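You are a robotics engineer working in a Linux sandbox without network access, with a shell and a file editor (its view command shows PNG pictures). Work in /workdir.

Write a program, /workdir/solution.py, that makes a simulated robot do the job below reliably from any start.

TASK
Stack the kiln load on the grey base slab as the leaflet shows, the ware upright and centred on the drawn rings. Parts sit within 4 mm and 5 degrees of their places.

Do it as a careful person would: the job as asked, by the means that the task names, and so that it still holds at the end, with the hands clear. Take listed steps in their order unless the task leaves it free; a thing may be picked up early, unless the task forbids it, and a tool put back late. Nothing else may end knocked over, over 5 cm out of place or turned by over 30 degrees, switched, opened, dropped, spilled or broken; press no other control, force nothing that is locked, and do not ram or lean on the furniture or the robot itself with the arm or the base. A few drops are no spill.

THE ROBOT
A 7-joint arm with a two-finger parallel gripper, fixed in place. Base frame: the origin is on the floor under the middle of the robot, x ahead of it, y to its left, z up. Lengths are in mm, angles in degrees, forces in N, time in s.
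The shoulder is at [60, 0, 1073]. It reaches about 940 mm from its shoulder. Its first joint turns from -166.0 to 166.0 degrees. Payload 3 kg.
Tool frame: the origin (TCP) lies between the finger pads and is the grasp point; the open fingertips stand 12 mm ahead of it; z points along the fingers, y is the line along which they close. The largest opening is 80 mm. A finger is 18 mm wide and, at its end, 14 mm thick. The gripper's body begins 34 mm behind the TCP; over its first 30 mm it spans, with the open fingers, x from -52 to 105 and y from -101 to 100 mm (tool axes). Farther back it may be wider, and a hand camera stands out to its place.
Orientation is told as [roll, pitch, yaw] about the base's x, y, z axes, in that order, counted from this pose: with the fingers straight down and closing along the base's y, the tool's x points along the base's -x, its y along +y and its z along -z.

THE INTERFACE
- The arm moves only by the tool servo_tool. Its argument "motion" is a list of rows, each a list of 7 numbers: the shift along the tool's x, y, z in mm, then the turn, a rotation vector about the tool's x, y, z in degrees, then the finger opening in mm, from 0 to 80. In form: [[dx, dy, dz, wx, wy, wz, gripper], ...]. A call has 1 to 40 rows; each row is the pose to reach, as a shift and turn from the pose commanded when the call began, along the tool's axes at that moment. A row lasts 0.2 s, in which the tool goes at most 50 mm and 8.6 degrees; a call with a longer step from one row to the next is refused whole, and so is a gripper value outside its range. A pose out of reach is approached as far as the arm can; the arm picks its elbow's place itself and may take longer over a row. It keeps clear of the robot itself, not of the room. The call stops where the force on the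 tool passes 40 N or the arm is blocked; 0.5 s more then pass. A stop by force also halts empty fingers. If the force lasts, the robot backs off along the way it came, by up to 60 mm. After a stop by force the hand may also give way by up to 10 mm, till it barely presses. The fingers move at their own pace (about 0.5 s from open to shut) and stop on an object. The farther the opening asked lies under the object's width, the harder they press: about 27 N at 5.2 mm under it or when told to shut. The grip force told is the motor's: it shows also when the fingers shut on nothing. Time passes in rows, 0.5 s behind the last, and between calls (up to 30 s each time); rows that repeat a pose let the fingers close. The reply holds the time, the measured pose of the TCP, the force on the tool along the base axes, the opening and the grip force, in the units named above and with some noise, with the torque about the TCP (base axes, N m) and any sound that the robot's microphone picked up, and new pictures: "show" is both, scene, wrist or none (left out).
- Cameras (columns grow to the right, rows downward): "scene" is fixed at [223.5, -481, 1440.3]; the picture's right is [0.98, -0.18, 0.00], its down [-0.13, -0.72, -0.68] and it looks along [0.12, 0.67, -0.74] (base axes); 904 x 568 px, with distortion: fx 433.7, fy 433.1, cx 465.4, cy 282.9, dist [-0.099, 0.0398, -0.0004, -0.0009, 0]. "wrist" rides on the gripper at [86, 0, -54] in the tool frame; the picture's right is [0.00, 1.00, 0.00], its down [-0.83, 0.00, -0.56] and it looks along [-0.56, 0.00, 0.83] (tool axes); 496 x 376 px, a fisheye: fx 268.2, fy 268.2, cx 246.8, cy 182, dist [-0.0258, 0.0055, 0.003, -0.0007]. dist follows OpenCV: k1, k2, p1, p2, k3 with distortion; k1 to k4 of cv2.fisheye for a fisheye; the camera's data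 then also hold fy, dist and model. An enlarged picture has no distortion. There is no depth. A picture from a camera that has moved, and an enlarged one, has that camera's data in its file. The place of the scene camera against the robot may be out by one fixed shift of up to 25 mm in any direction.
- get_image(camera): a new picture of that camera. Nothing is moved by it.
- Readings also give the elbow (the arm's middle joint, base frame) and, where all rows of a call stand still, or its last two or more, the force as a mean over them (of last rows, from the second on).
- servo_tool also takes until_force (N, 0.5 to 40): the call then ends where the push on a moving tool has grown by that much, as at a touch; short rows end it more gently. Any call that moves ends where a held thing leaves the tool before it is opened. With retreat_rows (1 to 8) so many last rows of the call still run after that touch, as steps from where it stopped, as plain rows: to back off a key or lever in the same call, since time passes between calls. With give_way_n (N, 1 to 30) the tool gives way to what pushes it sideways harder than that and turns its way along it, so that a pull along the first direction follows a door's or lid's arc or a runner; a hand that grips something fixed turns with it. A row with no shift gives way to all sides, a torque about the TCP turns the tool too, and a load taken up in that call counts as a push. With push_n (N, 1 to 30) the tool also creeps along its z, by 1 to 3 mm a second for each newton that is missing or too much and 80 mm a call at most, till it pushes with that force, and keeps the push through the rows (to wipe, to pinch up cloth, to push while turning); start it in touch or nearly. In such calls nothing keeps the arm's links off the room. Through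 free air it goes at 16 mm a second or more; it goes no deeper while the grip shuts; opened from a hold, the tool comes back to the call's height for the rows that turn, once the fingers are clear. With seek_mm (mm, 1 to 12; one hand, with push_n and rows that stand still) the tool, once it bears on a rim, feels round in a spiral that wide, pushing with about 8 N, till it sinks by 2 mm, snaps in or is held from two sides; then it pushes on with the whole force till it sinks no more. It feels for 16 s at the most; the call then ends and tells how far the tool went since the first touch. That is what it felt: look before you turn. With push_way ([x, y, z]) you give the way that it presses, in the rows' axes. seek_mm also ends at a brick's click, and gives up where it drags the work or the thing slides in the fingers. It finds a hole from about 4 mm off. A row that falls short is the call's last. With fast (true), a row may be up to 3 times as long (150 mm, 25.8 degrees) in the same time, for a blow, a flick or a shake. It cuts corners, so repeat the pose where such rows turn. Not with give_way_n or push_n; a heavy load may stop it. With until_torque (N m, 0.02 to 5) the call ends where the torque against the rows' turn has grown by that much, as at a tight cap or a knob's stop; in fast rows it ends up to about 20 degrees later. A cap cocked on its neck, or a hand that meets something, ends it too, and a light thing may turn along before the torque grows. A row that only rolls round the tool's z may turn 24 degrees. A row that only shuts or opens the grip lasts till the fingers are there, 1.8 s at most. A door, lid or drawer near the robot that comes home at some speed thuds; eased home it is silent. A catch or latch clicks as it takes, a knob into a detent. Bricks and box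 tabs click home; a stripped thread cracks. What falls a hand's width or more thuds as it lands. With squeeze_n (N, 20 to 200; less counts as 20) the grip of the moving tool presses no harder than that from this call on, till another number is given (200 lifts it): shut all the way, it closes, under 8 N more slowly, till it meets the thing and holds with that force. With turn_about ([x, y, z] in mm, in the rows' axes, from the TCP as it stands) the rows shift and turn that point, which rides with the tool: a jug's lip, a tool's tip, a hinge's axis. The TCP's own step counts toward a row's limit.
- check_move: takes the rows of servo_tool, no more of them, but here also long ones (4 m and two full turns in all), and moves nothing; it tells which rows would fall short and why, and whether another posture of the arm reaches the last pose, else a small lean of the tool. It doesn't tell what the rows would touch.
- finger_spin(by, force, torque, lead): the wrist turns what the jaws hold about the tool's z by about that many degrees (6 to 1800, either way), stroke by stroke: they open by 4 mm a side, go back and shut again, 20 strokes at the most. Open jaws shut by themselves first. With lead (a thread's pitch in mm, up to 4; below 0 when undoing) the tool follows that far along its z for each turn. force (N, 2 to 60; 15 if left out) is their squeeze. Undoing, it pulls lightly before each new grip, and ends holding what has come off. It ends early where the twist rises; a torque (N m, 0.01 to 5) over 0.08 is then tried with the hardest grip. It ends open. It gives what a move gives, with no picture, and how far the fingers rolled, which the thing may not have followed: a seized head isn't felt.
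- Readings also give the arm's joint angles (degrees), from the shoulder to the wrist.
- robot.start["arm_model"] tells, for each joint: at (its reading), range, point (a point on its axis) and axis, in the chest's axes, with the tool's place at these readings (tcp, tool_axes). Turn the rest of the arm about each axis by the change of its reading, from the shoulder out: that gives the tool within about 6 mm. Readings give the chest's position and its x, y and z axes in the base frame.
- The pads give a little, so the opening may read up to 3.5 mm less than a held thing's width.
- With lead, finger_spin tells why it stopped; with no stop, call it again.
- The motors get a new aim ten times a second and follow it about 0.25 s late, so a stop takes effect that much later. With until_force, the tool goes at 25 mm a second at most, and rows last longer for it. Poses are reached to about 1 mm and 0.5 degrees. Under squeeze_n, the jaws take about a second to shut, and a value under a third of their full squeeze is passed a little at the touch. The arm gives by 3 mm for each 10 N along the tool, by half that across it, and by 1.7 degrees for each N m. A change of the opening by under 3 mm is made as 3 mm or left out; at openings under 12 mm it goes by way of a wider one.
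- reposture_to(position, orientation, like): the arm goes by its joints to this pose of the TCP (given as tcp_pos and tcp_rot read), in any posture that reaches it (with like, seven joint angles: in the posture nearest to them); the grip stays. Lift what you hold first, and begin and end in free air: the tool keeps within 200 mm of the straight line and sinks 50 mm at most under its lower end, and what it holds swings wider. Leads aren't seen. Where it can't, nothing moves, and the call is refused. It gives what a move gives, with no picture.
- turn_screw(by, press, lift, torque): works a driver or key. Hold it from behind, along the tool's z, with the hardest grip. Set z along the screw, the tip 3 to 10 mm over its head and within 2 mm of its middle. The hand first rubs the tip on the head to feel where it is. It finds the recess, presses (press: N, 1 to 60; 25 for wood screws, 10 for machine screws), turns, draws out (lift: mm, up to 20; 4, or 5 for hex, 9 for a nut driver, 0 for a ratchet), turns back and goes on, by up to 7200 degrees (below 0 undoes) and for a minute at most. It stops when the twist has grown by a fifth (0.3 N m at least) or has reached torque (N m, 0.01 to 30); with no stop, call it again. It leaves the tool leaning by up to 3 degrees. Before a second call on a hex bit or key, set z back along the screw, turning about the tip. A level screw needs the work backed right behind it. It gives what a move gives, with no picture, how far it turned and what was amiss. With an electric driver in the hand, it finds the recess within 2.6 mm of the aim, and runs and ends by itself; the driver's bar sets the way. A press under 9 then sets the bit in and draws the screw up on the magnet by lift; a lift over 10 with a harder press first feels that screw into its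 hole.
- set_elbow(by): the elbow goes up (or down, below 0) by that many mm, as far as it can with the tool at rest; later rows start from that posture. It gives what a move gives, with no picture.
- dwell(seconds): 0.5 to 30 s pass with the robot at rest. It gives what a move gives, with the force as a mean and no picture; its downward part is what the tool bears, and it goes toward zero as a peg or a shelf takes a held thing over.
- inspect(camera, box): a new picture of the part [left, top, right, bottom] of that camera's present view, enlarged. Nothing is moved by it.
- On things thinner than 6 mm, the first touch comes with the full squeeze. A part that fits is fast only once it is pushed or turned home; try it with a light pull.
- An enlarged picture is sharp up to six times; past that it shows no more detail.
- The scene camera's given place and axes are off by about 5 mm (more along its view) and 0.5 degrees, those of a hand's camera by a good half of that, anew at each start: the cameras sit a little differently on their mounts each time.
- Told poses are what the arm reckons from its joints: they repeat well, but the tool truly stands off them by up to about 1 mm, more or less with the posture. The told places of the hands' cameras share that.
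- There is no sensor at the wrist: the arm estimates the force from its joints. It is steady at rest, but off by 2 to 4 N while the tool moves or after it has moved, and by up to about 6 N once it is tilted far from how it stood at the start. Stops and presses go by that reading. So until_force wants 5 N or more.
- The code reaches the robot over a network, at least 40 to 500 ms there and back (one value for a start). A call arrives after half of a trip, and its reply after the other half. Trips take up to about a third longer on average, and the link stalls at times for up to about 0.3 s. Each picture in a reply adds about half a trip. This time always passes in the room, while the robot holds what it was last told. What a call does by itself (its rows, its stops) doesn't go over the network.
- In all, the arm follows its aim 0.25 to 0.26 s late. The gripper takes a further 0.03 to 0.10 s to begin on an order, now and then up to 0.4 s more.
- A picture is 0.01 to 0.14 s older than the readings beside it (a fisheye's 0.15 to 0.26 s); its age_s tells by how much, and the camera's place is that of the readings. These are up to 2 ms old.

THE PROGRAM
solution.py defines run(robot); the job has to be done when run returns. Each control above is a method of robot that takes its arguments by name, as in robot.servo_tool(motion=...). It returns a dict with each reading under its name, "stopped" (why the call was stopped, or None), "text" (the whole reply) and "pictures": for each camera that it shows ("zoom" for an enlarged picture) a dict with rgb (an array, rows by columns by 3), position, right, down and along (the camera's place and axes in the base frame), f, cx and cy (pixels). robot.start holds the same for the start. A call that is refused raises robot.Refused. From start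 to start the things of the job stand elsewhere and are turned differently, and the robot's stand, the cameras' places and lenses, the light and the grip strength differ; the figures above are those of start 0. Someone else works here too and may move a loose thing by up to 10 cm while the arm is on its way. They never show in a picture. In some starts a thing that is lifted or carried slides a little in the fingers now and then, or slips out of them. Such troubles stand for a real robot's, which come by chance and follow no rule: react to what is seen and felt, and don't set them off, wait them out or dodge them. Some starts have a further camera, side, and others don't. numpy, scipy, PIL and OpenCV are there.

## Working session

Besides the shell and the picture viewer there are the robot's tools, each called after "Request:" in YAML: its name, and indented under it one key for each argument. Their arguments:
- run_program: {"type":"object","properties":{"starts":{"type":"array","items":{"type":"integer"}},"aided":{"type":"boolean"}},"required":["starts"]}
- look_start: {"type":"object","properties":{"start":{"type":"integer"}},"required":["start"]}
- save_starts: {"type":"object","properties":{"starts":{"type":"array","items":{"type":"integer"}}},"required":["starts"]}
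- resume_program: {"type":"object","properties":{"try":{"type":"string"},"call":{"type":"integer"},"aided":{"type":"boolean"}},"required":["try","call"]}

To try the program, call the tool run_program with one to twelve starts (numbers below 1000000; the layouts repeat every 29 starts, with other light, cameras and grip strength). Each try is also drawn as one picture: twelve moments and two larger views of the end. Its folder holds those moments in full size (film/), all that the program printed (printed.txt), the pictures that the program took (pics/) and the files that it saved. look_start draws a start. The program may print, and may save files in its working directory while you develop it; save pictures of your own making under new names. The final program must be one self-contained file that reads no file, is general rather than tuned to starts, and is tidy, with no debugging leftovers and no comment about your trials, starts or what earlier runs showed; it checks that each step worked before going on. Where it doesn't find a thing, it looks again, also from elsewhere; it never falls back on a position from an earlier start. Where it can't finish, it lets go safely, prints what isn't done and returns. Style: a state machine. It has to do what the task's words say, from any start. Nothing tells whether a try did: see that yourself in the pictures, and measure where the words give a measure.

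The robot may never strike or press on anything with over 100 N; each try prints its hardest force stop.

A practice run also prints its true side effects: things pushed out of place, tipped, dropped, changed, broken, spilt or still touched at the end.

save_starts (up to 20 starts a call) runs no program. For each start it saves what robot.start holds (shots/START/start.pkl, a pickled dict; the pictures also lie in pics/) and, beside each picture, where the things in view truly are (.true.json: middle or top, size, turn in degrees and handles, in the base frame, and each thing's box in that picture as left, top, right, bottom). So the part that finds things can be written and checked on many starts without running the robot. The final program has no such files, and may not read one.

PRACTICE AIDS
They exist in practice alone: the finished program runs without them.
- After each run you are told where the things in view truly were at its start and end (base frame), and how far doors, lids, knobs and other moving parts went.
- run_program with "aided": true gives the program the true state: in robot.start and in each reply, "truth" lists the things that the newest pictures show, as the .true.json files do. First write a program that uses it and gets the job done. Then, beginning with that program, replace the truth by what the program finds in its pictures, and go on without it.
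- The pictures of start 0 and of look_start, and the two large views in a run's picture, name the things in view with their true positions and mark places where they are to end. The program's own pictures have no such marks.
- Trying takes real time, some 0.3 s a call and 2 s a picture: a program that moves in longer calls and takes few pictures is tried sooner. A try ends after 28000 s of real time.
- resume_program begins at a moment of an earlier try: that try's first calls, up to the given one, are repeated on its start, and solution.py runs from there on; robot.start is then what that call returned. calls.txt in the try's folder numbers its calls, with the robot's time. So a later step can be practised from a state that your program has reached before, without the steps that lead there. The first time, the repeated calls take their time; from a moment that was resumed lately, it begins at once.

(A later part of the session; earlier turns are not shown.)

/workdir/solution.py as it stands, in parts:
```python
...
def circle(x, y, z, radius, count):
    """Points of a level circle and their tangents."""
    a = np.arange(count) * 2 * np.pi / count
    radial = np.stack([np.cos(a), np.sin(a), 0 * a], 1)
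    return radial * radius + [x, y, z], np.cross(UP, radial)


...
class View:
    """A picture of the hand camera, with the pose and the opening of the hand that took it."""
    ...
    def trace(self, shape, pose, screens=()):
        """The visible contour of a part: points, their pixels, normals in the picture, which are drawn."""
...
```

Request:
run_program:
  starts: [29,30,31,33,35,41,43,45,48,51,24,55]

```text
start 29: the program ran to its end; ended at 46 s after 28 calls; force stops 0; side effects: none; picture: runs/008_start29/film.png
truly, at the start (base frame, mm): short kiln prop middle [393.0, 486.0, 777.0], turned 43.0 degrees; short kiln prop middle [491.0, 643.0, 742.0], turned -179.0 degrees; short kiln prop middle [391.0, 301.0, 777.0], turned 88.0 degrees; slotted kiln shelf middle [600.0, 495.0, 763.0], turned -90.0 degrees; tall kiln prop middle [405.0, -8.0, 789.0], turned -77.0 degrees; tall kiln prop middle [419.0, -68.0, 789.0], turned -154.0 degrees; tall kiln prop middle [409.0, -183.0, 789.0], turned -30.0 degrees; slotted kiln shelf middle [600.0, -135.0, 763.0], turned -90.0 degrees; unfired pinch pot middle [528.0, 334.0, 759.0], turned 106.0 degrees; unfired pinch pot middle [411.0, 374.0, 760.0], turned 132.0 degrees; unfired pinch pot middle [461.0, 487.0, 759.0], turned -169.0 degrees; drip saucer middle [448.0, 211.0, 748.0], turned -177.0 degrees; unfired beaker middle [374.0, 153.0, 771.0], turned 78.0 degrees; drip saucer middle [419.0, 78.0, 748.0], turned -113.0 degrees; unfired beaker middle [660.0, 37.0, 771.0], turned 8.0 degrees; cone pack middle [495.0, 0.0, 767.0], turned 104.0 degrees
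truly, at the end (base frame, mm): short kiln prop middle [393.0, 486.0, 777.0], turned 43.0 degrees; short kiln prop middle [491.0, 643.0, 742.0], turned -179.0 degrees; short kiln prop middle [391.0, 301.0, 777.0], turned 88.0 degrees; slotted kiln shelf middle [600.0, 495.0, 763.0], turned -90.0 degrees; tall kiln prop middle [405.0, -8.0, 789.0], turned -77.0 degrees; tall kiln prop middle [419.0, -68.0, 789.0], turned -154.0 degrees; tall kiln prop middle [409.0, -183.0, 789.0], turned -30.0 degrees; slotted kiln shelf middle [600.0, -135.0, 763.0], turned -90.0 degrees; unfired pinch pot middle [528.0, 334.0, 759.0], turned 106.0 degrees; unfired pinch pot middle [411.0, 374.0, 760.0], turned 132.0 degrees; unfired pinch pot middle [461.0, 487.0, 759.0], turned -169.0 degrees; drip saucer middle [448.0, 211.0, 748.0], turned -177.0 degrees; unfired beaker middle [374.0, 153.0, 771.0], turned 78.0 degrees; drip saucer middle [419.0, 78.0, 748.0], turned -113.0 degrees; unfired beaker middle [660.0, 37.0, 771.0], turned 8.0 degrees; cone pack middle [495.0, 0.0, 767.0], turned 104.0 degrees
65 [] 0.9
40 [('shelf', array([604.3, 495. , 766.9]), np.float64(-90.3)), ('base slab', array([572.7, 180.4, 761.3]), np.float64(-90.4))] 0.9
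slab [569.5 180.  765.7] -90.12 mount [ 0.6  0.8 -5.5] [ 0.16  0.22 -0.04]
j3 [-8.4, -30.2, -14.7, -6.1, -9.7, -20.4, -31.5, -26.9]

start 30: the program ran to its end; ended at 40 s after 27 calls; force stops 0; side effects: none; picture: runs/008_start30/film.png
truly, at the start (base frame, mm): short kiln prop middle [680.0, 499.0, 777.0], turned 63.0 degrees; short kiln prop middle [579.0, 545.0, 777.0], turned -88.0 degrees; short kiln prop middle [676.0, 556.0, 777.0], turned -74.0 degrees; slotted kiln shelf middle [800.0, 495.0, 763.0], turned -90.0 degrees; tall kiln prop middle [667.0, -134.0, 789.0], turned 67.0 degrees; tall kiln prop middle [660.0, -36.0, 789.0], turned -172.0 degrees; tall kiln prop middle [636.0, 105.0, 789.0], turned 134.0 degrees; slotted kiln shelf middle [800.0, -135.0, 763.0], turned -90.0 degrees; unfired pinch pot middle [601.0, 367.0, 759.0], turned 157.0 degrees; unfired pinch pot middle [570.0, 465.0, 760.0], turned -50.0 degrees; unfired pinch pot middle [826.0, 332.0, 759.0], turned -162.0 degrees; drip saucer middle [746.0, 32.0, 748.0], turned 42.0 degrees; unfired beaker middle [585.0, -94.0, 771.0], turned -144.0 degrees; drip saucer middle [556.0, 71.0, 747.0], turned -96.0 degrees; unfired beaker middle [840.0, 20.0, 771.0], turned -90.0 degrees; cone pack middle [543.0, 255.0, 761.0], turned -177.0 degrees
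truly, at the end (base frame, mm): short kiln prop middle [680.0, 499.0, 777.0], turned 63.0 degrees; short kiln prop middle [579.0, 545.0, 777.0], turned -88.0 degrees; short kiln prop middle [676.0, 556.0, 777.0], turned -74.0 degrees; slotted kiln shelf middle [800.0, 495.0, 763.0], turned -90.0 degrees; tall kiln prop middle [667.0, -134.0, 789.0], turned 67.0 degrees; tall kiln prop middle [660.0, -36.0, 789.0], turned -172.0 degrees; tall kiln prop middle [636.0, 105.0, 789.0], turned 134.0 degrees; slotted kiln shelf middle [800.0, -135.0, 763.0], turned -90.0 degrees; unfired pinch pot middle [601.0, 367.0, 759.0], turned 157.0 degrees; unfired pinch pot middle [570.0, 465.0, 760.0], turned -50.0 degrees; unfired pinch pot middle [826.0, 332.0, 759.0], turned -162.0 degrees; drip saucer middle [746.0, 32.0, 748.0], turned 42.0 degrees; unfired beaker middle [585.0, -94.0, 771.0], turned -144.0 degrees; drip saucer middle [556.0, 71.0, 747.0], turned -96.0 degrees; unfired beaker middle [840.0, 20.0, 771.0], turned -90.0 degrees; cone pack middle [543.0, 255.0, 761.0], turned -177.0 degrees
40 [('shelf', array([798.4, 494.6, 765.6]), np.float64(-90.0))] 0.8
15 [('base slab', array([768.6, 180.9, 761.3]), np.float64(-90.1))] 0.7
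slab [770.  179.2 763.4] -90.08 mount [-1.2  1.4 -0.4] [-0.12 -0.13  0.05]
j3 [0.5, -13.3, 10.3, 0.3, -2.2, -6.3, -11.8, -17.1]

start 31: the program ran to its end; ended at 42 s after 25 calls; force stops 0; side effects: none; picture: runs/008_start31/film.png
truly, at the start (base frame, mm): short kiln prop middle [-5.0, 701.0, 777.0], turned 7.0 degrees; short kiln prop middle [114.0, 607.0, 777.0], turned -99.0 degrees; short kiln prop middle [54.0, 647.0, 777.0], turned -125.0 degrees; slotted kiln shelf middle [145.0, 845.0, 763.0], turned -45.0 degrees; tall kiln prop middle [518.0, 305.0, 789.0], turned -35.0 degrees; tall kiln prop middle [485.0, 223.0, 789.0], turned -48.0 degrees; tall kiln prop middle [490.0, 166.0, 789.0], turned -85.0 degrees; slotted kiln shelf middle [590.0, 400.0, 763.0], turned -45.0 degrees; unfired pinch pot middle [85.0, 704.0, 759.0], turned 28.0 degrees; unfired pinch pot middle [-12.0, 792.0, 760.0], turned 138.0 degrees; unfired pinch pot middle [283.0, 764.0, 759.0], turned -45.0 degrees; drip saucer middle [207.0, 507.0, 748.0], turned 97.0 degrees; unfired beaker middle [419.0, 440.0, 771.0], turned 69.0 degrees; drip saucer middle [248.0, 426.0, 748.0], turned -143.0 degrees; unfired beaker middle [515.0, 526.0, 771.0], turned -115.0 degrees; cone pack middle [384.0, 245.0, 762.0], turned -85.0 degrees
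truly, at the end (base frame, mm): short kiln prop middle [-5.0, 701.0, 777.0], turned 7.0 degrees; short kiln prop middle [114.0, 607.0, 777.0], turned -99.0 degrees; short kiln prop middle [54.0, 647.0, 777.0], turned -125.0 degrees; slotted kiln shelf middle [145.0, 845.0, 763.0], turned -45.0 degrees; tall kiln prop middle [518.0, 305.0, 789.0], turned -35.0 degrees; tall kiln prop middle [485.0, 223.0, 789.0], turned -48.0 degrees; tall kiln prop middle [490.0, 166.0, 789.0], turned -85.0 degrees; slotted kiln shelf middle [590.0, 400.0, 763.0], turned -45.0 degrees; unfired pinch pot middle [85.0, 704.0, 759.0], turned 28.0 degrees; unfired pinch pot middle [-12.0, 792.0, 760.0], turned 138.0 degrees; unfired pinch pot middle [283.0, 764.0, 759.0], turned -45.0 degrees; drip saucer middle [207.0, 507.0, 748.0], turned 97.0 degrees; unfired beaker middle [419.0, 440.0, 771.0], turned 69.0 degrees; drip saucer middle [248.0, 426.0, 748.0], turned -143.0 degrees; unfired beaker middle [515.0, 526.0, 771.0], turned -115.0 degrees; cone pack middle [384.0, 245.0, 762.0], turned -85.0 degrees
65 [('base slab', array([347.2, 607.7, 763.5]), np.float64(-45.2))] 0.9
slab [346.1 601.8 763.7] -45.16 mount [-1.7 -2.3 -4.6] [ 0.31 -0.01 -0.04]
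j3 [-18.3, -6.0, -10.2, -3.7, -3.6, -7.8, -14.4, -21.8]

start 33: the program ran to its end; ended at 30 s after 25 calls; force stops 0; side effects: none; picture: runs/008_start33/film.png
truly, at the start (base frame, mm): short kiln prop middle [-7.0, 711.0, 777.0], turned -21.0 degrees; short kiln prop middle [26.0, 647.0, 777.0], turned 103.0 degrees; short kiln prop middle [59.0, 575.0, 777.0], turned 62.0 degrees; slotted kiln shelf middle [145.0, 774.0, 763.0], turned -45.0 degrees; tall kiln prop middle [223.0, 424.0, 789.0], turned 16.0 degrees; tall kiln prop middle [453.0, 170.0, 789.0], turned 47.0 degrees; tall kiln prop middle [438.0, 338.0, 789.0], turned -141.0 degrees; slotted kiln shelf middle [590.0, 329.0, 763.0], turned -45.0 degrees; unfired pinch pot middle [-70.0, 627.0, 752.0], turned 163.0 degrees; unfired pinch pot middle [115.0, 558.0, 760.0], turned -137.0 degrees; unfired pinch pot middle [267.0, 694.0, 759.0], turned -4.0 degrees; drip saucer middle [281.0, 305.0, 748.0], turned -143.0 degrees; unfired beaker middle [483.0, 104.0, 771.0], turned -79.0 degrees; drip saucer middle [201.0, 364.0, 745.0], turned -136.0 degrees; unfired beaker middle [359.0, 342.0, 771.0], turned -33.0 degrees; cone pack middle [316.0, 241.0, 761.0], turned -41.0 degrees
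truly, at the end (base frame, mm): short kiln prop middle [-7.0, 711.0, 777.0], turned -21.0 degrees; short kiln prop middle [26.0, 647.0, 777.0], turned 103.0 degrees; short kiln prop middle [59.0, 575.0, 777.0], turned 62.0 degrees; slotted kiln shelf middle [145.0, 774.0, 763.0], turned -45.0 degrees; tall kiln prop middle [223.0, 424.0, 789.0], turned 16.0 degrees; tall kiln prop middle [453.0, 170.0, 789.0], turned 47.0 degrees; tall kiln prop middle [438.0, 338.0, 789.0], turned -141.0 degrees; slotted kiln shelf middle [590.0, 329.0, 763.0], turned -45.0 degrees; unfired pinch pot middle [-70.0, 627.0, 752.0], turned 163.0 degrees; unfired pinch pot middle [115.0, 558.0, 760.0], turned -137.0 degrees; unfired pinch pot middle [267.0, 694.0, 759.0], turned -4.0 degrees; drip saucer middle [281.0, 305.0, 748.0], turned -143.0 degrees; unfired beaker middle [483.0, 104.0, 771.0], turned -79.0 degrees; drip saucer middle [201.0, 364.0, 745.0], turned -136.0 degrees; unfired beaker middle [359.0, 342.0, 771.0], turned -33.0 degrees; cone pack middle [316.0, 241.0, 761.0], turned -41.0 degrees
65 [('base slab', array([347.4, 532.7, 764.3]), np.float64(-45.2)), ('shelf', array([146.9, 776.9, 770.5]), np.float64(-45.1))] 1.3
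slab [346.4 530.6 763.8] -45.17 mount [-0.3 -0.1 -1.2] [ 0.26 -0.    0.01]
j3 [-12.6, -5.0, -8.5, 3.7, 1.2, -4.8, -13.4, -22.6]

start 35: the program ran to its end; ended at 34 s after 27 calls; force stops 0; side effects: none; picture: runs/008_start35/film.png
truly, at the start (base frame, mm): short kiln prop middle [559.0, 698.0, 742.0], turned -3.0 degrees; short kiln prop middle [588.0, 270.0, 777.0], turned -163.0 degrees; short kiln prop middle [601.0, 351.0, 777.0], turned 106.0 degrees; slotted kiln shelf middle [750.0, 545.0, 763.0], turned -90.0 degrees; tall kiln prop middle [565.0, -136.0, 789.0], turned -136.0 degrees; tall kiln prop middle [646.0, 86.0, 789.0], turned -78.0 degrees; tall kiln prop middle [611.0, -47.0, 789.0], turned -50.0 degrees; slotted kiln shelf middle [750.0, -85.0, 763.0], turned -90.0 degrees; unfired pinch pot middle [628.0, 517.0, 759.0], turned -164.0 degrees; unfired pinch pot middle [545.0, 515.0, 760.0], turned 29.0 degrees; unfired pinch pot middle [541.0, 444.0, 759.0], turned 174.0 degrees; drip saucer middle [786.0, 424.0, 748.0], turned -84.0 degrees; unfired beaker middle [548.0, 85.0, 771.0], turned 175.0 degrees; drip saucer middle [505.0, 254.0, 747.0], turned 50.0 degrees; unfired beaker middle [821.0, 80.0, 771.0], turned 25.0 degrees; cone pack middle [706.0, 92.0, 767.0], turned 14.0 degrees
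truly, at the end (base frame, mm): short kiln prop middle [588.0, 270.0, 777.0], turned -163.0 degrees; short kiln prop middle [601.0, 351.0, 777.0], turned 106.0 degrees; slotted kiln shelf middle [750.0, 545.0, 763.0], turned -90.0 degrees; tall kiln prop middle [565.0, -136.0, 789.0], turned -136.0 degrees; tall kiln prop middle [646.0, 86.0, 789.0], turned -78.0 degrees; tall kiln prop middle [611.0, -47.0, 789.0], turned -50.0 degrees; slotted kiln shelf middle [750.0, -85.0, 763.0], turned -90.0 degrees; unfired pinch pot middle [628.0, 517.0, 759.0], turned -164.0 degrees; unfired pinch pot middle [545.0, 515.0, 760.0], turned 29.0 degrees; unfired pinch pot middle [541.0, 444.0, 759.0], turned 174.0 degrees; drip saucer middle [786.0, 424.0, 748.0], turned -84.0 degrees; unfired beaker middle [548.0, 85.0, 771.0], turned 175.0 degrees; drip saucer middle [505.0, 254.0, 747.0], turned 50.0 degrees; unfired beaker middle [821.0, 80.0, 771.0], turned 25.0 degrees; cone pack middle [706.0, 92.0, 767.0], turned 14.0 degrees; unfired salt dish middle [627.0, 431.0, 754.0], turned -9.0 degrees
65 [] 0.9
40 [('shelf', array([753.2, 550.5, 763.8]), np.float64(-89.9)), ('base slab', array([722.5, 234.6, 760.2]), np.float64(-90.0))] 0.8
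slab [720.2 230.5 763.2] -90.07 mount [-1.7 -2.  -4.8] [ 0.05 -0.06  0.08]
j3 [1.7, -20.8, 2.4, -6.7, -6.8, -13.1, -19.1, -25.7]

start 41: the program ran to its end; ended at 29 s after 25 calls; force stops 0; side effects: none; picture: runs/008_start41/film.png
truly, at the start (base frame, mm): short kiln prop middle [587.0, 410.0, 777.0], turned 85.0 degrees; short kiln prop middle [606.0, 333.0, 777.0], turned -66.0 degrees; short kiln prop middle [586.0, 498.0, 777.0], turned 32.0 degrees; slotted kiln shelf middle [750.0, 445.0, 763.0], turned -90.0 degrees; tall kiln prop middle [541.0, -198.0, 789.0], turned 167.0 degrees; tall kiln prop middle [514.0, -240.0, 789.0], turned -11.0 degrees; tall kiln prop middle [603.0, -172.0, 789.0], turned 2.0 degrees; slotted kiln shelf middle [750.0, -185.0, 763.0], turned -90.0 degrees; unfired pinch pot middle [518.0, 357.0, 759.0], turned -169.0 degrees; unfired pinch pot middle [496.0, -30.0, 752.0], turned 12.0 degrees; unfired pinch pot middle [512.0, 467.0, 759.0], turned 106.0 degrees; drip saucer middle [526.0, -109.0, 748.0], turned 64.0 degrees; unfired beaker middle [592.0, 50.0, 771.0], turned 67.0 degrees; drip saucer middle [581.0, 131.0, 748.0], turned -60.0 degrees; unfired beaker middle [790.0, -30.0, 771.0], turned -90.0 degrees; cone pack middle [617.0, -77.0, 767.0], turned -177.0 degrees
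truly, at the end (base frame, mm): short kiln prop middle [587.0, 410.0, 777.0], turned 85.0 degrees; short kiln prop middle [606.0, 333.0, 777.0], turned -66.0 degrees; short kiln prop middle [586.0, 498.0, 777.0], turned 32.0 degrees; slotted kiln shelf middle [750.0, 445.0, 763.0], turned -90.0 degrees; tall kiln prop middle [541.0, -198.0, 789.0], turned 167.0 degrees; tall kiln prop middle [514.0, -240.0, 789.0], turned -11.0 degrees; tall kiln prop middle [603.0, -172.0, 789.0], turned 2.0 degrees; slotted kiln shelf middle [750.0, -185.0, 763.0], turned -90.0 degrees; unfired pinch pot middle [518.0, 357.0, 759.0], turned -169.0 degrees; unfired pinch pot middle [496.0, -30.0, 752.0], turned 12.0 degrees; unfired pinch pot middle [512.0, 467.0, 759.0], turned 106.0 degrees; drip saucer middle [526.0, -109.0, 748.0], turned 64.0 degrees; unfired beaker middle [592.0, 50.0, 771.0], turned 67.0 degrees; drip saucer middle [581.0, 131.0, 748.0], turned -60.0 degrees; unfired beaker middle [790.0, -30.0, 771.0], turned -90.0 degrees; cone pack middle [617.0, -77.0, 767.0], turned -177.0 degrees
15 [('base slab', array([719. , 127. , 763.5]), np.float64(-90.1))] 1.3
slab [719.3 130.5 766.4] -90.25 mount [ 2.1  1.2 -1.5] [-0.19  0.02 -0.02]
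j3 [4.8, 11.7, 9.2, 17.1, 17.0, 11.2, 3.2, -4.4]

start 43: the program ran to its end; ended at 36 s after 25 calls; force stops 0; side effects: none; picture: runs/008_start43/film.png
truly, at the start (base frame, mm): short kiln prop middle [124.0, 564.0, 777.0], turned 101.0 degrees; short kiln prop middle [112.0, 656.0, 777.0], turned -161.0 degrees; short kiln prop middle [172.0, 549.0, 777.0], turned -42.0 degrees; slotted kiln shelf middle [145.0, 774.0, 763.0], turned -45.0 degrees; tall kiln prop middle [518.0, 523.0, 789.0], turned -130.0 degrees; tall kiln prop middle [457.0, 207.0, 789.0], turned -156.0 degrees; tall kiln prop middle [502.0, 158.0, 789.0], turned 137.0 degrees; slotted kiln shelf middle [590.0, 329.0, 763.0], turned -45.0 degrees; unfired pinch pot middle [27.0, 719.0, 759.0], turned -171.0 degrees; unfired pinch pot middle [45.0, 546.0, 760.0], turned 106.0 degrees; unfired pinch pot middle [397.0, 366.0, 759.0], turned 134.0 degrees; drip saucer middle [372.0, 201.0, 747.0], turned -29.0 degrees; unfired beaker middle [218.0, 433.0, 771.0], turned -36.0 degrees; drip saucer middle [237.0, 350.0, 748.0], turned -115.0 degrees; unfired beaker middle [489.0, 470.0, 771.0], turned -166.0 degrees; cone pack middle [348.0, 324.0, 767.0], turned -34.0 degrees
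truly, at the end (base frame, mm): short kiln prop middle [124.0, 564.0, 777.0], turned 101.0 degrees; short kiln prop middle [112.0, 656.0, 777.0], turned -161.0 degrees; short kiln prop middle [172.0, 549.0, 777.0], turned -42.0 degrees; slotted kiln shelf middle [145.0, 774.0, 763.0], turned -45.0 degrees; tall kiln prop middle [518.0, 523.0, 789.0], turned -130.0 degrees; tall kiln prop middle [457.0, 207.0, 789.0], turned -156.0 degrees; tall kiln prop middle [502.0, 158.0, 789.0], turned 137.0 degrees; slotted kiln shelf middle [590.0, 329.0, 763.0], turned -45.0 degrees; unfired pinch pot middle [27.0, 719.0, 759.0], turned -171.0 degrees; unfired pinch pot middle [45.0, 546.0, 760.0], turned 106.0 degrees; unfired pinch pot middle [397.0, 366.0, 759.0], turned 134.0 degrees; drip saucer middle [372.0, 201.0, 747.0], turned -29.0 degrees; unfired beaker middle [218.0, 433.0, 771.0], turned -36.0 degrees; drip saucer middle [237.0, 350.0, 748.0], turned -115.0 degrees; unfired beaker middle [489.0, 470.0, 771.0], turned -166.0 degrees; cone pack middle [348.0, 324.0, 767.0], turned -34.0 degrees
65 [('base slab', array([345.4, 529.1, 767.6]), np.float64(-44.9)), ('shelf', array([143.5, 773.1, 771.3]), np.float64(-44.8))] 1.3
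slab [346.2 531.  765.1] -44.87 mount [-1.1 -0.   3. ] [-0.01  0.04  0.07]
j3 [3.1, 11.2, 11.5, 19.7, 18.5, 12.1, 2.7, -6.8]

start 45: the program ran to its end; ended at 32 s after 25 calls; force stops 0; side effects: none; picture: runs/008_start45/film.png
truly, at the start (base frame, mm): short kiln prop middle [118.0, 609.0, 777.0], turned -96.0 degrees; short kiln prop middle [-102.0, 806.0, 742.0], turned -131.0 degrees; short kiln prop middle [-30.0, 631.0, 777.0], turned 143.0 degrees; slotted kiln shelf middle [110.0, 810.0, 763.0], turned -45.0 degrees; tall kiln prop middle [478.0, 143.0, 789.0], turned -74.0 degrees; tall kiln prop middle [439.0, 282.0, 789.0], turned 159.0 degrees; tall kiln prop middle [423.0, 177.0, 789.0], turned 13.0 degrees; slotted kiln shelf middle [555.0, 364.0, 763.0], turned -45.0 degrees; unfired pinch pot middle [183.0, 640.0, 759.0], turned -30.0 degrees; unfired pinch pot middle [35.0, 571.0, 760.0], turned -90.0 degrees; unfired pinch pot middle [273.0, 740.0, 759.0], turned 155.0 degrees; drip saucer middle [167.0, 399.0, 745.0], turned 121.0 degrees; unfired beaker middle [308.0, 298.0, 771.0], turned 13.0 degrees; drip saucer middle [276.0, 394.0, 748.0], turned -109.0 degrees; unfired beaker middle [455.0, 462.0, 771.0], turned 142.0 degrees; cone pack middle [388.0, 360.0, 767.0], turned 108.0 degrees
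truly, at the end (base frame, mm): short kiln prop middle [118.0, 609.0, 777.0], turned -96.0 degrees; short kiln prop middle [-102.0, 806.0, 742.0], turned -131.0 degrees; short kiln prop middle [-30.0, 631.0, 777.0], turned 143.0 degrees; slotted kiln shelf middle [110.0, 810.0, 763.0], turned -45.0 degrees; tall kiln prop middle [478.0, 143.0, 789.0], turned -74.0 degrees; tall kiln prop middle [439.0, 282.0, 789.0], turned 159.0 degrees; tall kiln prop middle [423.0, 177.0, 789.0], turned 13.0 degrees; slotted kiln shelf middle [555.0, 364.0, 763.0], turned -45.0 degrees; unfired pinch pot middle [183.0, 640.0, 759.0], turned -30.0 degrees; unfired pinch pot middle [35.0, 571.0, 760.0], turned -90.0 degrees; unfired pinch pot middle [273.0, 740.0, 759.0], turned 155.0 degrees; drip saucer middle [167.0, 399.0, 745.0], turned 121.0 degrees; unfired beaker middle [308.0, 298.0, 771.0], turned 13.0 degrees; drip saucer middle [276.0, 394.0, 748.0], turned -109.0 degrees; unfired beaker middle [455.0, 462.0, 771.0], turned 142.0 degrees; cone pack middle [388.0, 360.0, 767.0], turned 108.0 degrees
65 [('base slab', array([311. , 564.4, 764. ]), np.float64(-45.1)), ('shelf', array([109.6, 808.8, 768.9]), np.float64(-45.1))] 1.0
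slab [311.7 566.1 762.5] -44.95 mount [-0.5  0.1  2.5] [-0.13  0.08 -0.01]
j3 [-19.6, -6.8, -11.3, 0.4, -1.7, -6.6, -14.5, -23.7]

start 48: the program ran to its end; ended at 30 s after 25 calls; force stops 0; side effects: none; picture: runs/008_start48/film.png
truly, at the start (base frame, mm): short kiln prop middle [533.0, 62.0, 777.0], turned 3.0 degrees; short kiln prop middle [572.0, 433.0, 777.0], turned -61.0 degrees; short kiln prop middle [487.0, 454.0, 777.0], turned 98.0 degrees; slotted kiln shelf middle [700.0, 395.0, 763.0], turned -90.0 degrees; tall kiln prop middle [499.0, -336.0, 789.0], turned -78.0 degrees; tall kiln prop middle [461.0, -229.0, 789.0], turned 64.0 degrees; tall kiln prop middle [508.0, -264.0, 789.0], turned -70.0 degrees; slotted kiln shelf middle [700.0, -235.0, 763.0], turned -90.0 degrees; unfired pinch pot middle [443.0, 134.0, 752.0], turned -119.0 degrees; unfired pinch pot middle [444.0, -40.0, 752.0], turned -25.0 degrees; unfired pinch pot middle [740.0, 240.0, 759.0], turned -90.0 degrees; drip saucer middle [453.0, 55.0, 746.0], turned -40.0 degrees; unfired beaker middle [481.0, -148.0, 771.0], turned -127.0 degrees; drip saucer middle [569.0, 265.0, 748.0], turned 109.0 degrees; unfired beaker middle [772.0, -82.0, 771.0], turned -90.0 degrees; cone pack middle [643.0, -68.0, 767.0], turned -111.0 degrees
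truly, at the end (base frame, mm): short kiln prop middle [533.0, 62.0, 777.0], turned 3.0 degrees; short kiln prop middle [572.0, 433.0, 777.0], turned -61.0 degrees; short kiln prop middle [487.0, 454.0, 777.0], turned 98.0 degrees; slotted kiln shelf middle [700.0, 395.0, 763.0], turned -90.0 degrees; tall kiln prop middle [499.0, -336.0, 789.0], turned -78.0 degrees; tall kiln prop middle [461.0, -229.0, 789.0], turned 64.0 degrees; tall kiln prop middle [508.0, -264.0, 789.0], turned -70.0 degrees; slotted kiln shelf middle [700.0, -235.0, 763.0], turned -90.0 degrees; unfired pinch pot middle [443.0, 134.0, 752.0], turned -119.0 degrees; unfired pinch pot middle [444.0, -40.0, 752.0], turned -25.0 degrees; unfired pinch pot middle [740.0, 240.0, 759.0], turned -90.0 degrees; drip saucer middle [453.0, 55.0, 746.0], turned -40.0 degrees; unfired beaker middle [481.0, -148.0, 771.0], turned -127.0 degrees; drip saucer middle [569.0, 265.0, 748.0], turned 109.0 degrees; unfired beaker middle [772.0, -82.0, 771.0], turned -90.0 degrees; cone pack middle [643.0, -68.0, 767.0], turned -111.0 degrees
15 [('base slab', array([671.6,  77.2, 763.9]), np.float64(-90.2)), ('shelf', array([703.3, 392.9, 767. ]), np.float64(-90.2))] 1.1
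slab [669.5  78.9 763.6] -90.27 mount [ 1.2 -2.8 -0.7] [-0.1  -0.02  0.08]
j3 [5.1, 10.5, 9.6, 20.9, 16.9, 8.6, -1.1, -9.4]

start 51: the program ran to its end; ended at 36 s after 25 calls; force stops 0; side effects: none; picture: runs/008_start51/film.png
truly, at the start (base frame, mm): short kiln prop middle [119.0, 750.0, 777.0], turned 22.0 degrees; short kiln prop middle [91.0, 706.0, 777.0], turned -148.0 degrees; short kiln prop middle [89.0, 557.0, 742.0], turned -42.0 degrees; slotted kiln shelf middle [216.0, 845.0, 763.0], turned -45.0 degrees; tall kiln prop middle [493.0, 469.0, 789.0], turned 142.0 degrees; tall kiln prop middle [446.0, 295.0, 789.0], turned -143.0 degrees; tall kiln prop middle [562.0, 554.0, 789.0], turned -98.0 degrees; slotted kiln shelf middle [661.0, 400.0, 763.0], turned -45.0 degrees; unfired pinch pot middle [274.0, 700.0, 759.0], turned 63.0 degrees; unfired pinch pot middle [169.0, 636.0, 760.0], turned -164.0 degrees; unfired pinch pot middle [354.0, 764.0, 759.0], turned -45.0 degrees; drip saucer middle [301.0, 540.0, 748.0], turned -63.0 degrees; unfired beaker middle [396.0, 366.0, 771.0], turned -86.0 degrees; drip saucer middle [362.0, 455.0, 748.0], turned 71.0 degrees; unfired beaker middle [487.0, 388.0, 771.0], turned -157.0 degrees; cone pack middle [492.0, 207.0, 761.0], turned 55.0 degrees
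truly, at the end (base frame, mm): short kiln prop middle [119.0, 750.0, 777.0], turned 22.0 degrees; short kiln prop middle [91.0, 706.0, 777.0], turned -148.0 degrees; short kiln prop middle [89.0, 557.0, 742.0], turned -42.0 degrees; slotted kiln shelf middle [216.0, 845.0, 763.0], turned -45.0 degrees; tall kiln prop middle [493.0, 469.0, 789.0], turned 142.0 degrees; tall kiln prop middle [446.0, 295.0, 789.0], turned -143.0 degrees; tall kiln prop middle [562.0, 554.0, 789.0], turned -98.0 degrees; slotted kiln shelf middle [661.0, 400.0, 763.0], turned -45.0 degrees; unfired pinch pot middle [274.0, 700.0, 759.0], turned 63.0 degrees; unfired pinch pot middle [169.0, 636.0, 760.0], turned -164.0 degrees; unfired pinch pot middle [354.0, 764.0, 759.0], turned -45.0 degrees; drip saucer middle [301.0, 540.0, 748.0], turned -63.0 degrees; unfired beaker middle [396.0, 366.0, 771.0], turned -86.0 degrees; drip saucer middle [362.0, 455.0, 748.0], turned 71.0 degrees; unfired beaker middle [487.0, 388.0, 771.0], turned -157.0 degrees; cone pack middle [492.0, 207.0, 761.0], turned 55.0 degrees
65 [('base slab', array([418.3, 604.3, 763.2]), np.float64(-44.9))] 0.9
slab [417.2 601.2 763.9] -44.92 mount [-0.1  0.3 -3.3] [ 0.27 -0.02  0.  ]
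j3 [0.3, 7.4, 3.2, 9.5, 9.5, 5.5, -0.6, -10.3]

start 24: the program ran to its end; ended at 36 s after 29 calls; force stops 0; side effects: none; picture: runs/008_start24/film.png
truly, at the start (base frame, mm): short kiln prop middle [459.0, 395.0, 777.0], turned 80.0 degrees; short kiln prop middle [451.0, 450.0, 777.0], turned 26.0 degrees; short kiln prop middle [433.0, 344.0, 777.0], turned -169.0 degrees; slotted kiln shelf middle [650.0, 445.0, 763.0], turned -90.0 degrees; tall kiln prop middle [486.0, 98.0, 789.0], turned -66.0 degrees; tall kiln prop middle [457.0, -152.0, 789.0], turned 143.0 degrees; tall kiln prop middle [471.0, -238.0, 789.0], turned -107.0 degrees; slotted kiln shelf middle [650.0, -185.0, 763.0], turned -90.0 degrees; unfired pinch pot middle [416.0, 161.0, 759.0], turned -85.0 degrees; unfired pinch pot middle [531.0, 305.0, 760.0], turned -105.0 degrees; unfired pinch pot middle [721.0, 283.0, 759.0], turned -96.0 degrees; drip saucer middle [401.0, 61.0, 745.0], turned -80.0 degrees; unfired beaker middle [626.0, -15.0, 771.0], turned 157.0 degrees; drip saucer middle [516.0, -65.0, 748.0], turned 104.0 degrees; unfired beaker middle [690.0, -30.0, 771.0], turned -90.0 degrees; cone pack middle [420.0, -49.0, 767.0], turned -23.0 degrees
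truly, at the end (base frame, mm): short kiln prop middle [459.0, 395.0, 777.0], turned 80.0 degrees; short kiln prop middle [451.0, 450.0, 777.0], turned 26.0 degrees; short kiln prop middle [433.0, 344.0, 777.0], turned -169.0 degrees; slotted kiln shelf middle [650.0, 445.0, 763.0], turned -90.0 degrees; tall kiln prop middle [486.0, 98.0, 789.0], turned -66.0 degrees; tall kiln prop middle [457.0, -152.0, 789.0], turned 143.0 degrees; tall kiln prop middle [471.0, -238.0, 789.0], turned -107.0 degrees; slotted kiln shelf middle [650.0, -185.0, 763.0], turned -90.0 degrees; unfired pinch pot middle [416.0, 161.0, 759.0], turned -85.0 degrees; unfired pinch pot middle [531.0, 305.0, 760.0], turned -105.0 degrees; unfired pinch pot middle [721.0, 283.0, 759.0], turned -96.0 degrees; drip saucer middle [401.0, 61.0, 745.0], turned -80.0 degrees; unfired beaker middle [626.0, -15.0, 771.0], turned 157.0 degrees; drip saucer middle [516.0, -65.0, 748.0], turned 104.0 degrees; unfired beaker middle [690.0, -30.0, 771.0], turned -90.0 degrees; cone pack middle [420.0, -49.0, 767.0], turned -23.0 degrees
65 [] 1.1
40 [('shelf', array([653. , 448.2, 767.4]), np.float64(-90.1))] 1.1
15 [('base slab', array([624.1, 132.4, 762.7]), np.float64(-90.1)), ('shelf', array([654.4, 447.3, 767.5]), np.float64(-90.0))] 0.8
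slab [619.7 130.4 763.8] -90.19 mount [-0.8 -2.9 -3.4] [ 0.11 -0.07  0.05]
j3 [3.5, -19.4, -10.1, -8.8, 1.0, -3.1, -10.7, -20.6, -30.7]

start 55: the program ran to its end; ended at 37 s after 27 calls; force stops 0; side effects: none; picture: runs/008_start55/film.png
truly, at the start (base frame, mm): short kiln prop middle [533.0, 562.0, 777.0], turned -153.0 degrees; short kiln prop middle [606.0, 328.0, 777.0], turned 69.0 degrees; short kiln prop middle [644.0, 515.0, 777.0], turned -156.0 degrees; slotted kiln shelf middle [750.0, 545.0, 763.0], turned -90.0 degrees; tall kiln prop middle [518.0, -111.0, 789.0], turned 136.0 degrees; tall kiln prop middle [632.0, -62.0, 789.0], turned 119.0 degrees; tall kiln prop middle [820.0, 42.0, 789.0], turned -39.0 degrees; slotted kiln shelf middle [750.0, -85.0, 763.0], turned -90.0 degrees; unfired pinch pot middle [493.0, 285.0, 752.0], turned -71.0 degrees; unfired pinch pot middle [540.0, 431.0, 760.0], turned -128.0 degrees; unfired pinch pot middle [790.0, 390.0, 759.0], turned -90.0 degrees; drip saucer middle [701.0, 389.0, 748.0], turned -4.0 degrees; unfired beaker middle [612.0, -132.0, 771.0], turned -17.0 degrees; drip saucer middle [536.0, 109.0, 748.0], turned 47.0 degrees; unfired beaker middle [586.0, 26.0, 771.0], turned -78.0 degrees; cone pack middle [495.0, -42.0, 762.0], turned 131.0 degrees
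truly, at the end (base frame, mm): short kiln prop middle [533.0, 562.0, 777.0], turned -153.0 degrees; short kiln prop middle [606.0, 328.0, 777.0], turned 69.0 degrees; short kiln prop middle [644.0, 515.0, 777.0], turned -156.0 degrees; slotted kiln shelf middle [750.0, 545.0, 763.0], turned -90.0 degrees; tall kiln prop middle [518.0, -111.0, 789.0], turned 136.0 degrees; tall kiln prop middle [632.0, -62.0, 789.0], turned 119.0 degrees; tall kiln prop middle [820.0, 42.0, 789.0], turned -39.0 degrees; slotted kiln shelf middle [750.0, -85.0, 763.0], turned -90.0 degrees; unfired pinch pot middle [493.0, 285.0, 752.0], turned -71.0 degrees; unfired pinch pot middle [540.0, 431.0, 760.0], turned -128.0 degrees; unfired pinch pot middle [790.0, 390.0, 759.0], turned -90.0 degrees; drip saucer middle [701.0, 389.0, 748.0], turned -4.0 degrees; unfired beaker middle [612.0, -132.0, 771.0], turned -17.0 degrees; drip saucer middle [536.0, 109.0, 748.0], turned 47.0 degrees; unfired beaker middle [586.0, 26.0, 771.0], turned -78.0 degrees; cone pack middle [495.0, -42.0, 762.0], turned 131.0 degrees
65 [] 1.0
40 [('shelf', array([748.6, 541.6, 771.2]), np.float64(-90.4)), ('base slab', array([716.9, 226.1, 765.9]), np.float64(-90.3))] 0.9
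slab [719.6 229.9 764.6] -90.25 mount [0.7 0.5 4.9] [ 0.02 -0.12 -0.11]
j3 [1.8, -21.1, 2.3, -5.9, -8.1, -12.3, -18.4, -25.1]
```

```bash
cd /workdir
cat > dev/off.py <<'E'
import glob,pickle,json,time,sys,os
for f in sorted(glob.glob('/workdir/src/*.py')): exec(compile(open(f).read(),f,'exec'))
np.set_printoptions(suppress=True,linewidth=170)
def load(st,run='008'):
    d=pickle.load(open(f'/workdir/runs/{run}_start{st}/log.pkl','rb'))
    for e in d['log']:
        if e['pic']['rgb'].ndim==1: e['pic']['rgb']=cv2.imdecode(e['pic']['rgb'],1)
    return d
def mk(e,d):
    v=View(e['pic'],e['tool'],e['gap'],d['mount']); v.rgb=e['pic']['rgb']; v.tag=e['tag']; return v
def truth(st): return json.load(open(f'/workdir/shots/{st%29}/pics/000_scene.true.json'))['things']
S8=[29,30,31,33,35,41,43,45,48,51,24,55]
def overlay(v,items,gain=None):
    im=v.rgb[:,:,::-1].astype(float); im=np.clip(im*(gain if gain is not None else 120/im.mean()),0,255).astype(np.uint8).copy()
    for shape,pose,*col in items:
        for u in v.trace(shape,pose)[1]: cv2.circle(im,(int(u[0]*16),int(u[1]*16)),10,col[0] if col else (0,0,255),-1,16,4)
    return im
E
cd dev; python3 - <<'E'
from off import *
rows=[]
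for st in (29,35,24,48):
    d=load(st); L=[e for e in d['log'] if e['tag']=='survey']
    rows.append(np.hstack([cv2.resize(L[i]['pic']['rgb'][:,:,::-1],(w,376),interpolation=3) for i,w in ((0,496),(1,376),(6,496),(7,376))]))
cv2.imwrite('a.jpg',np.vstack(rows),[1,90])
E
```

```text
(no output)
```

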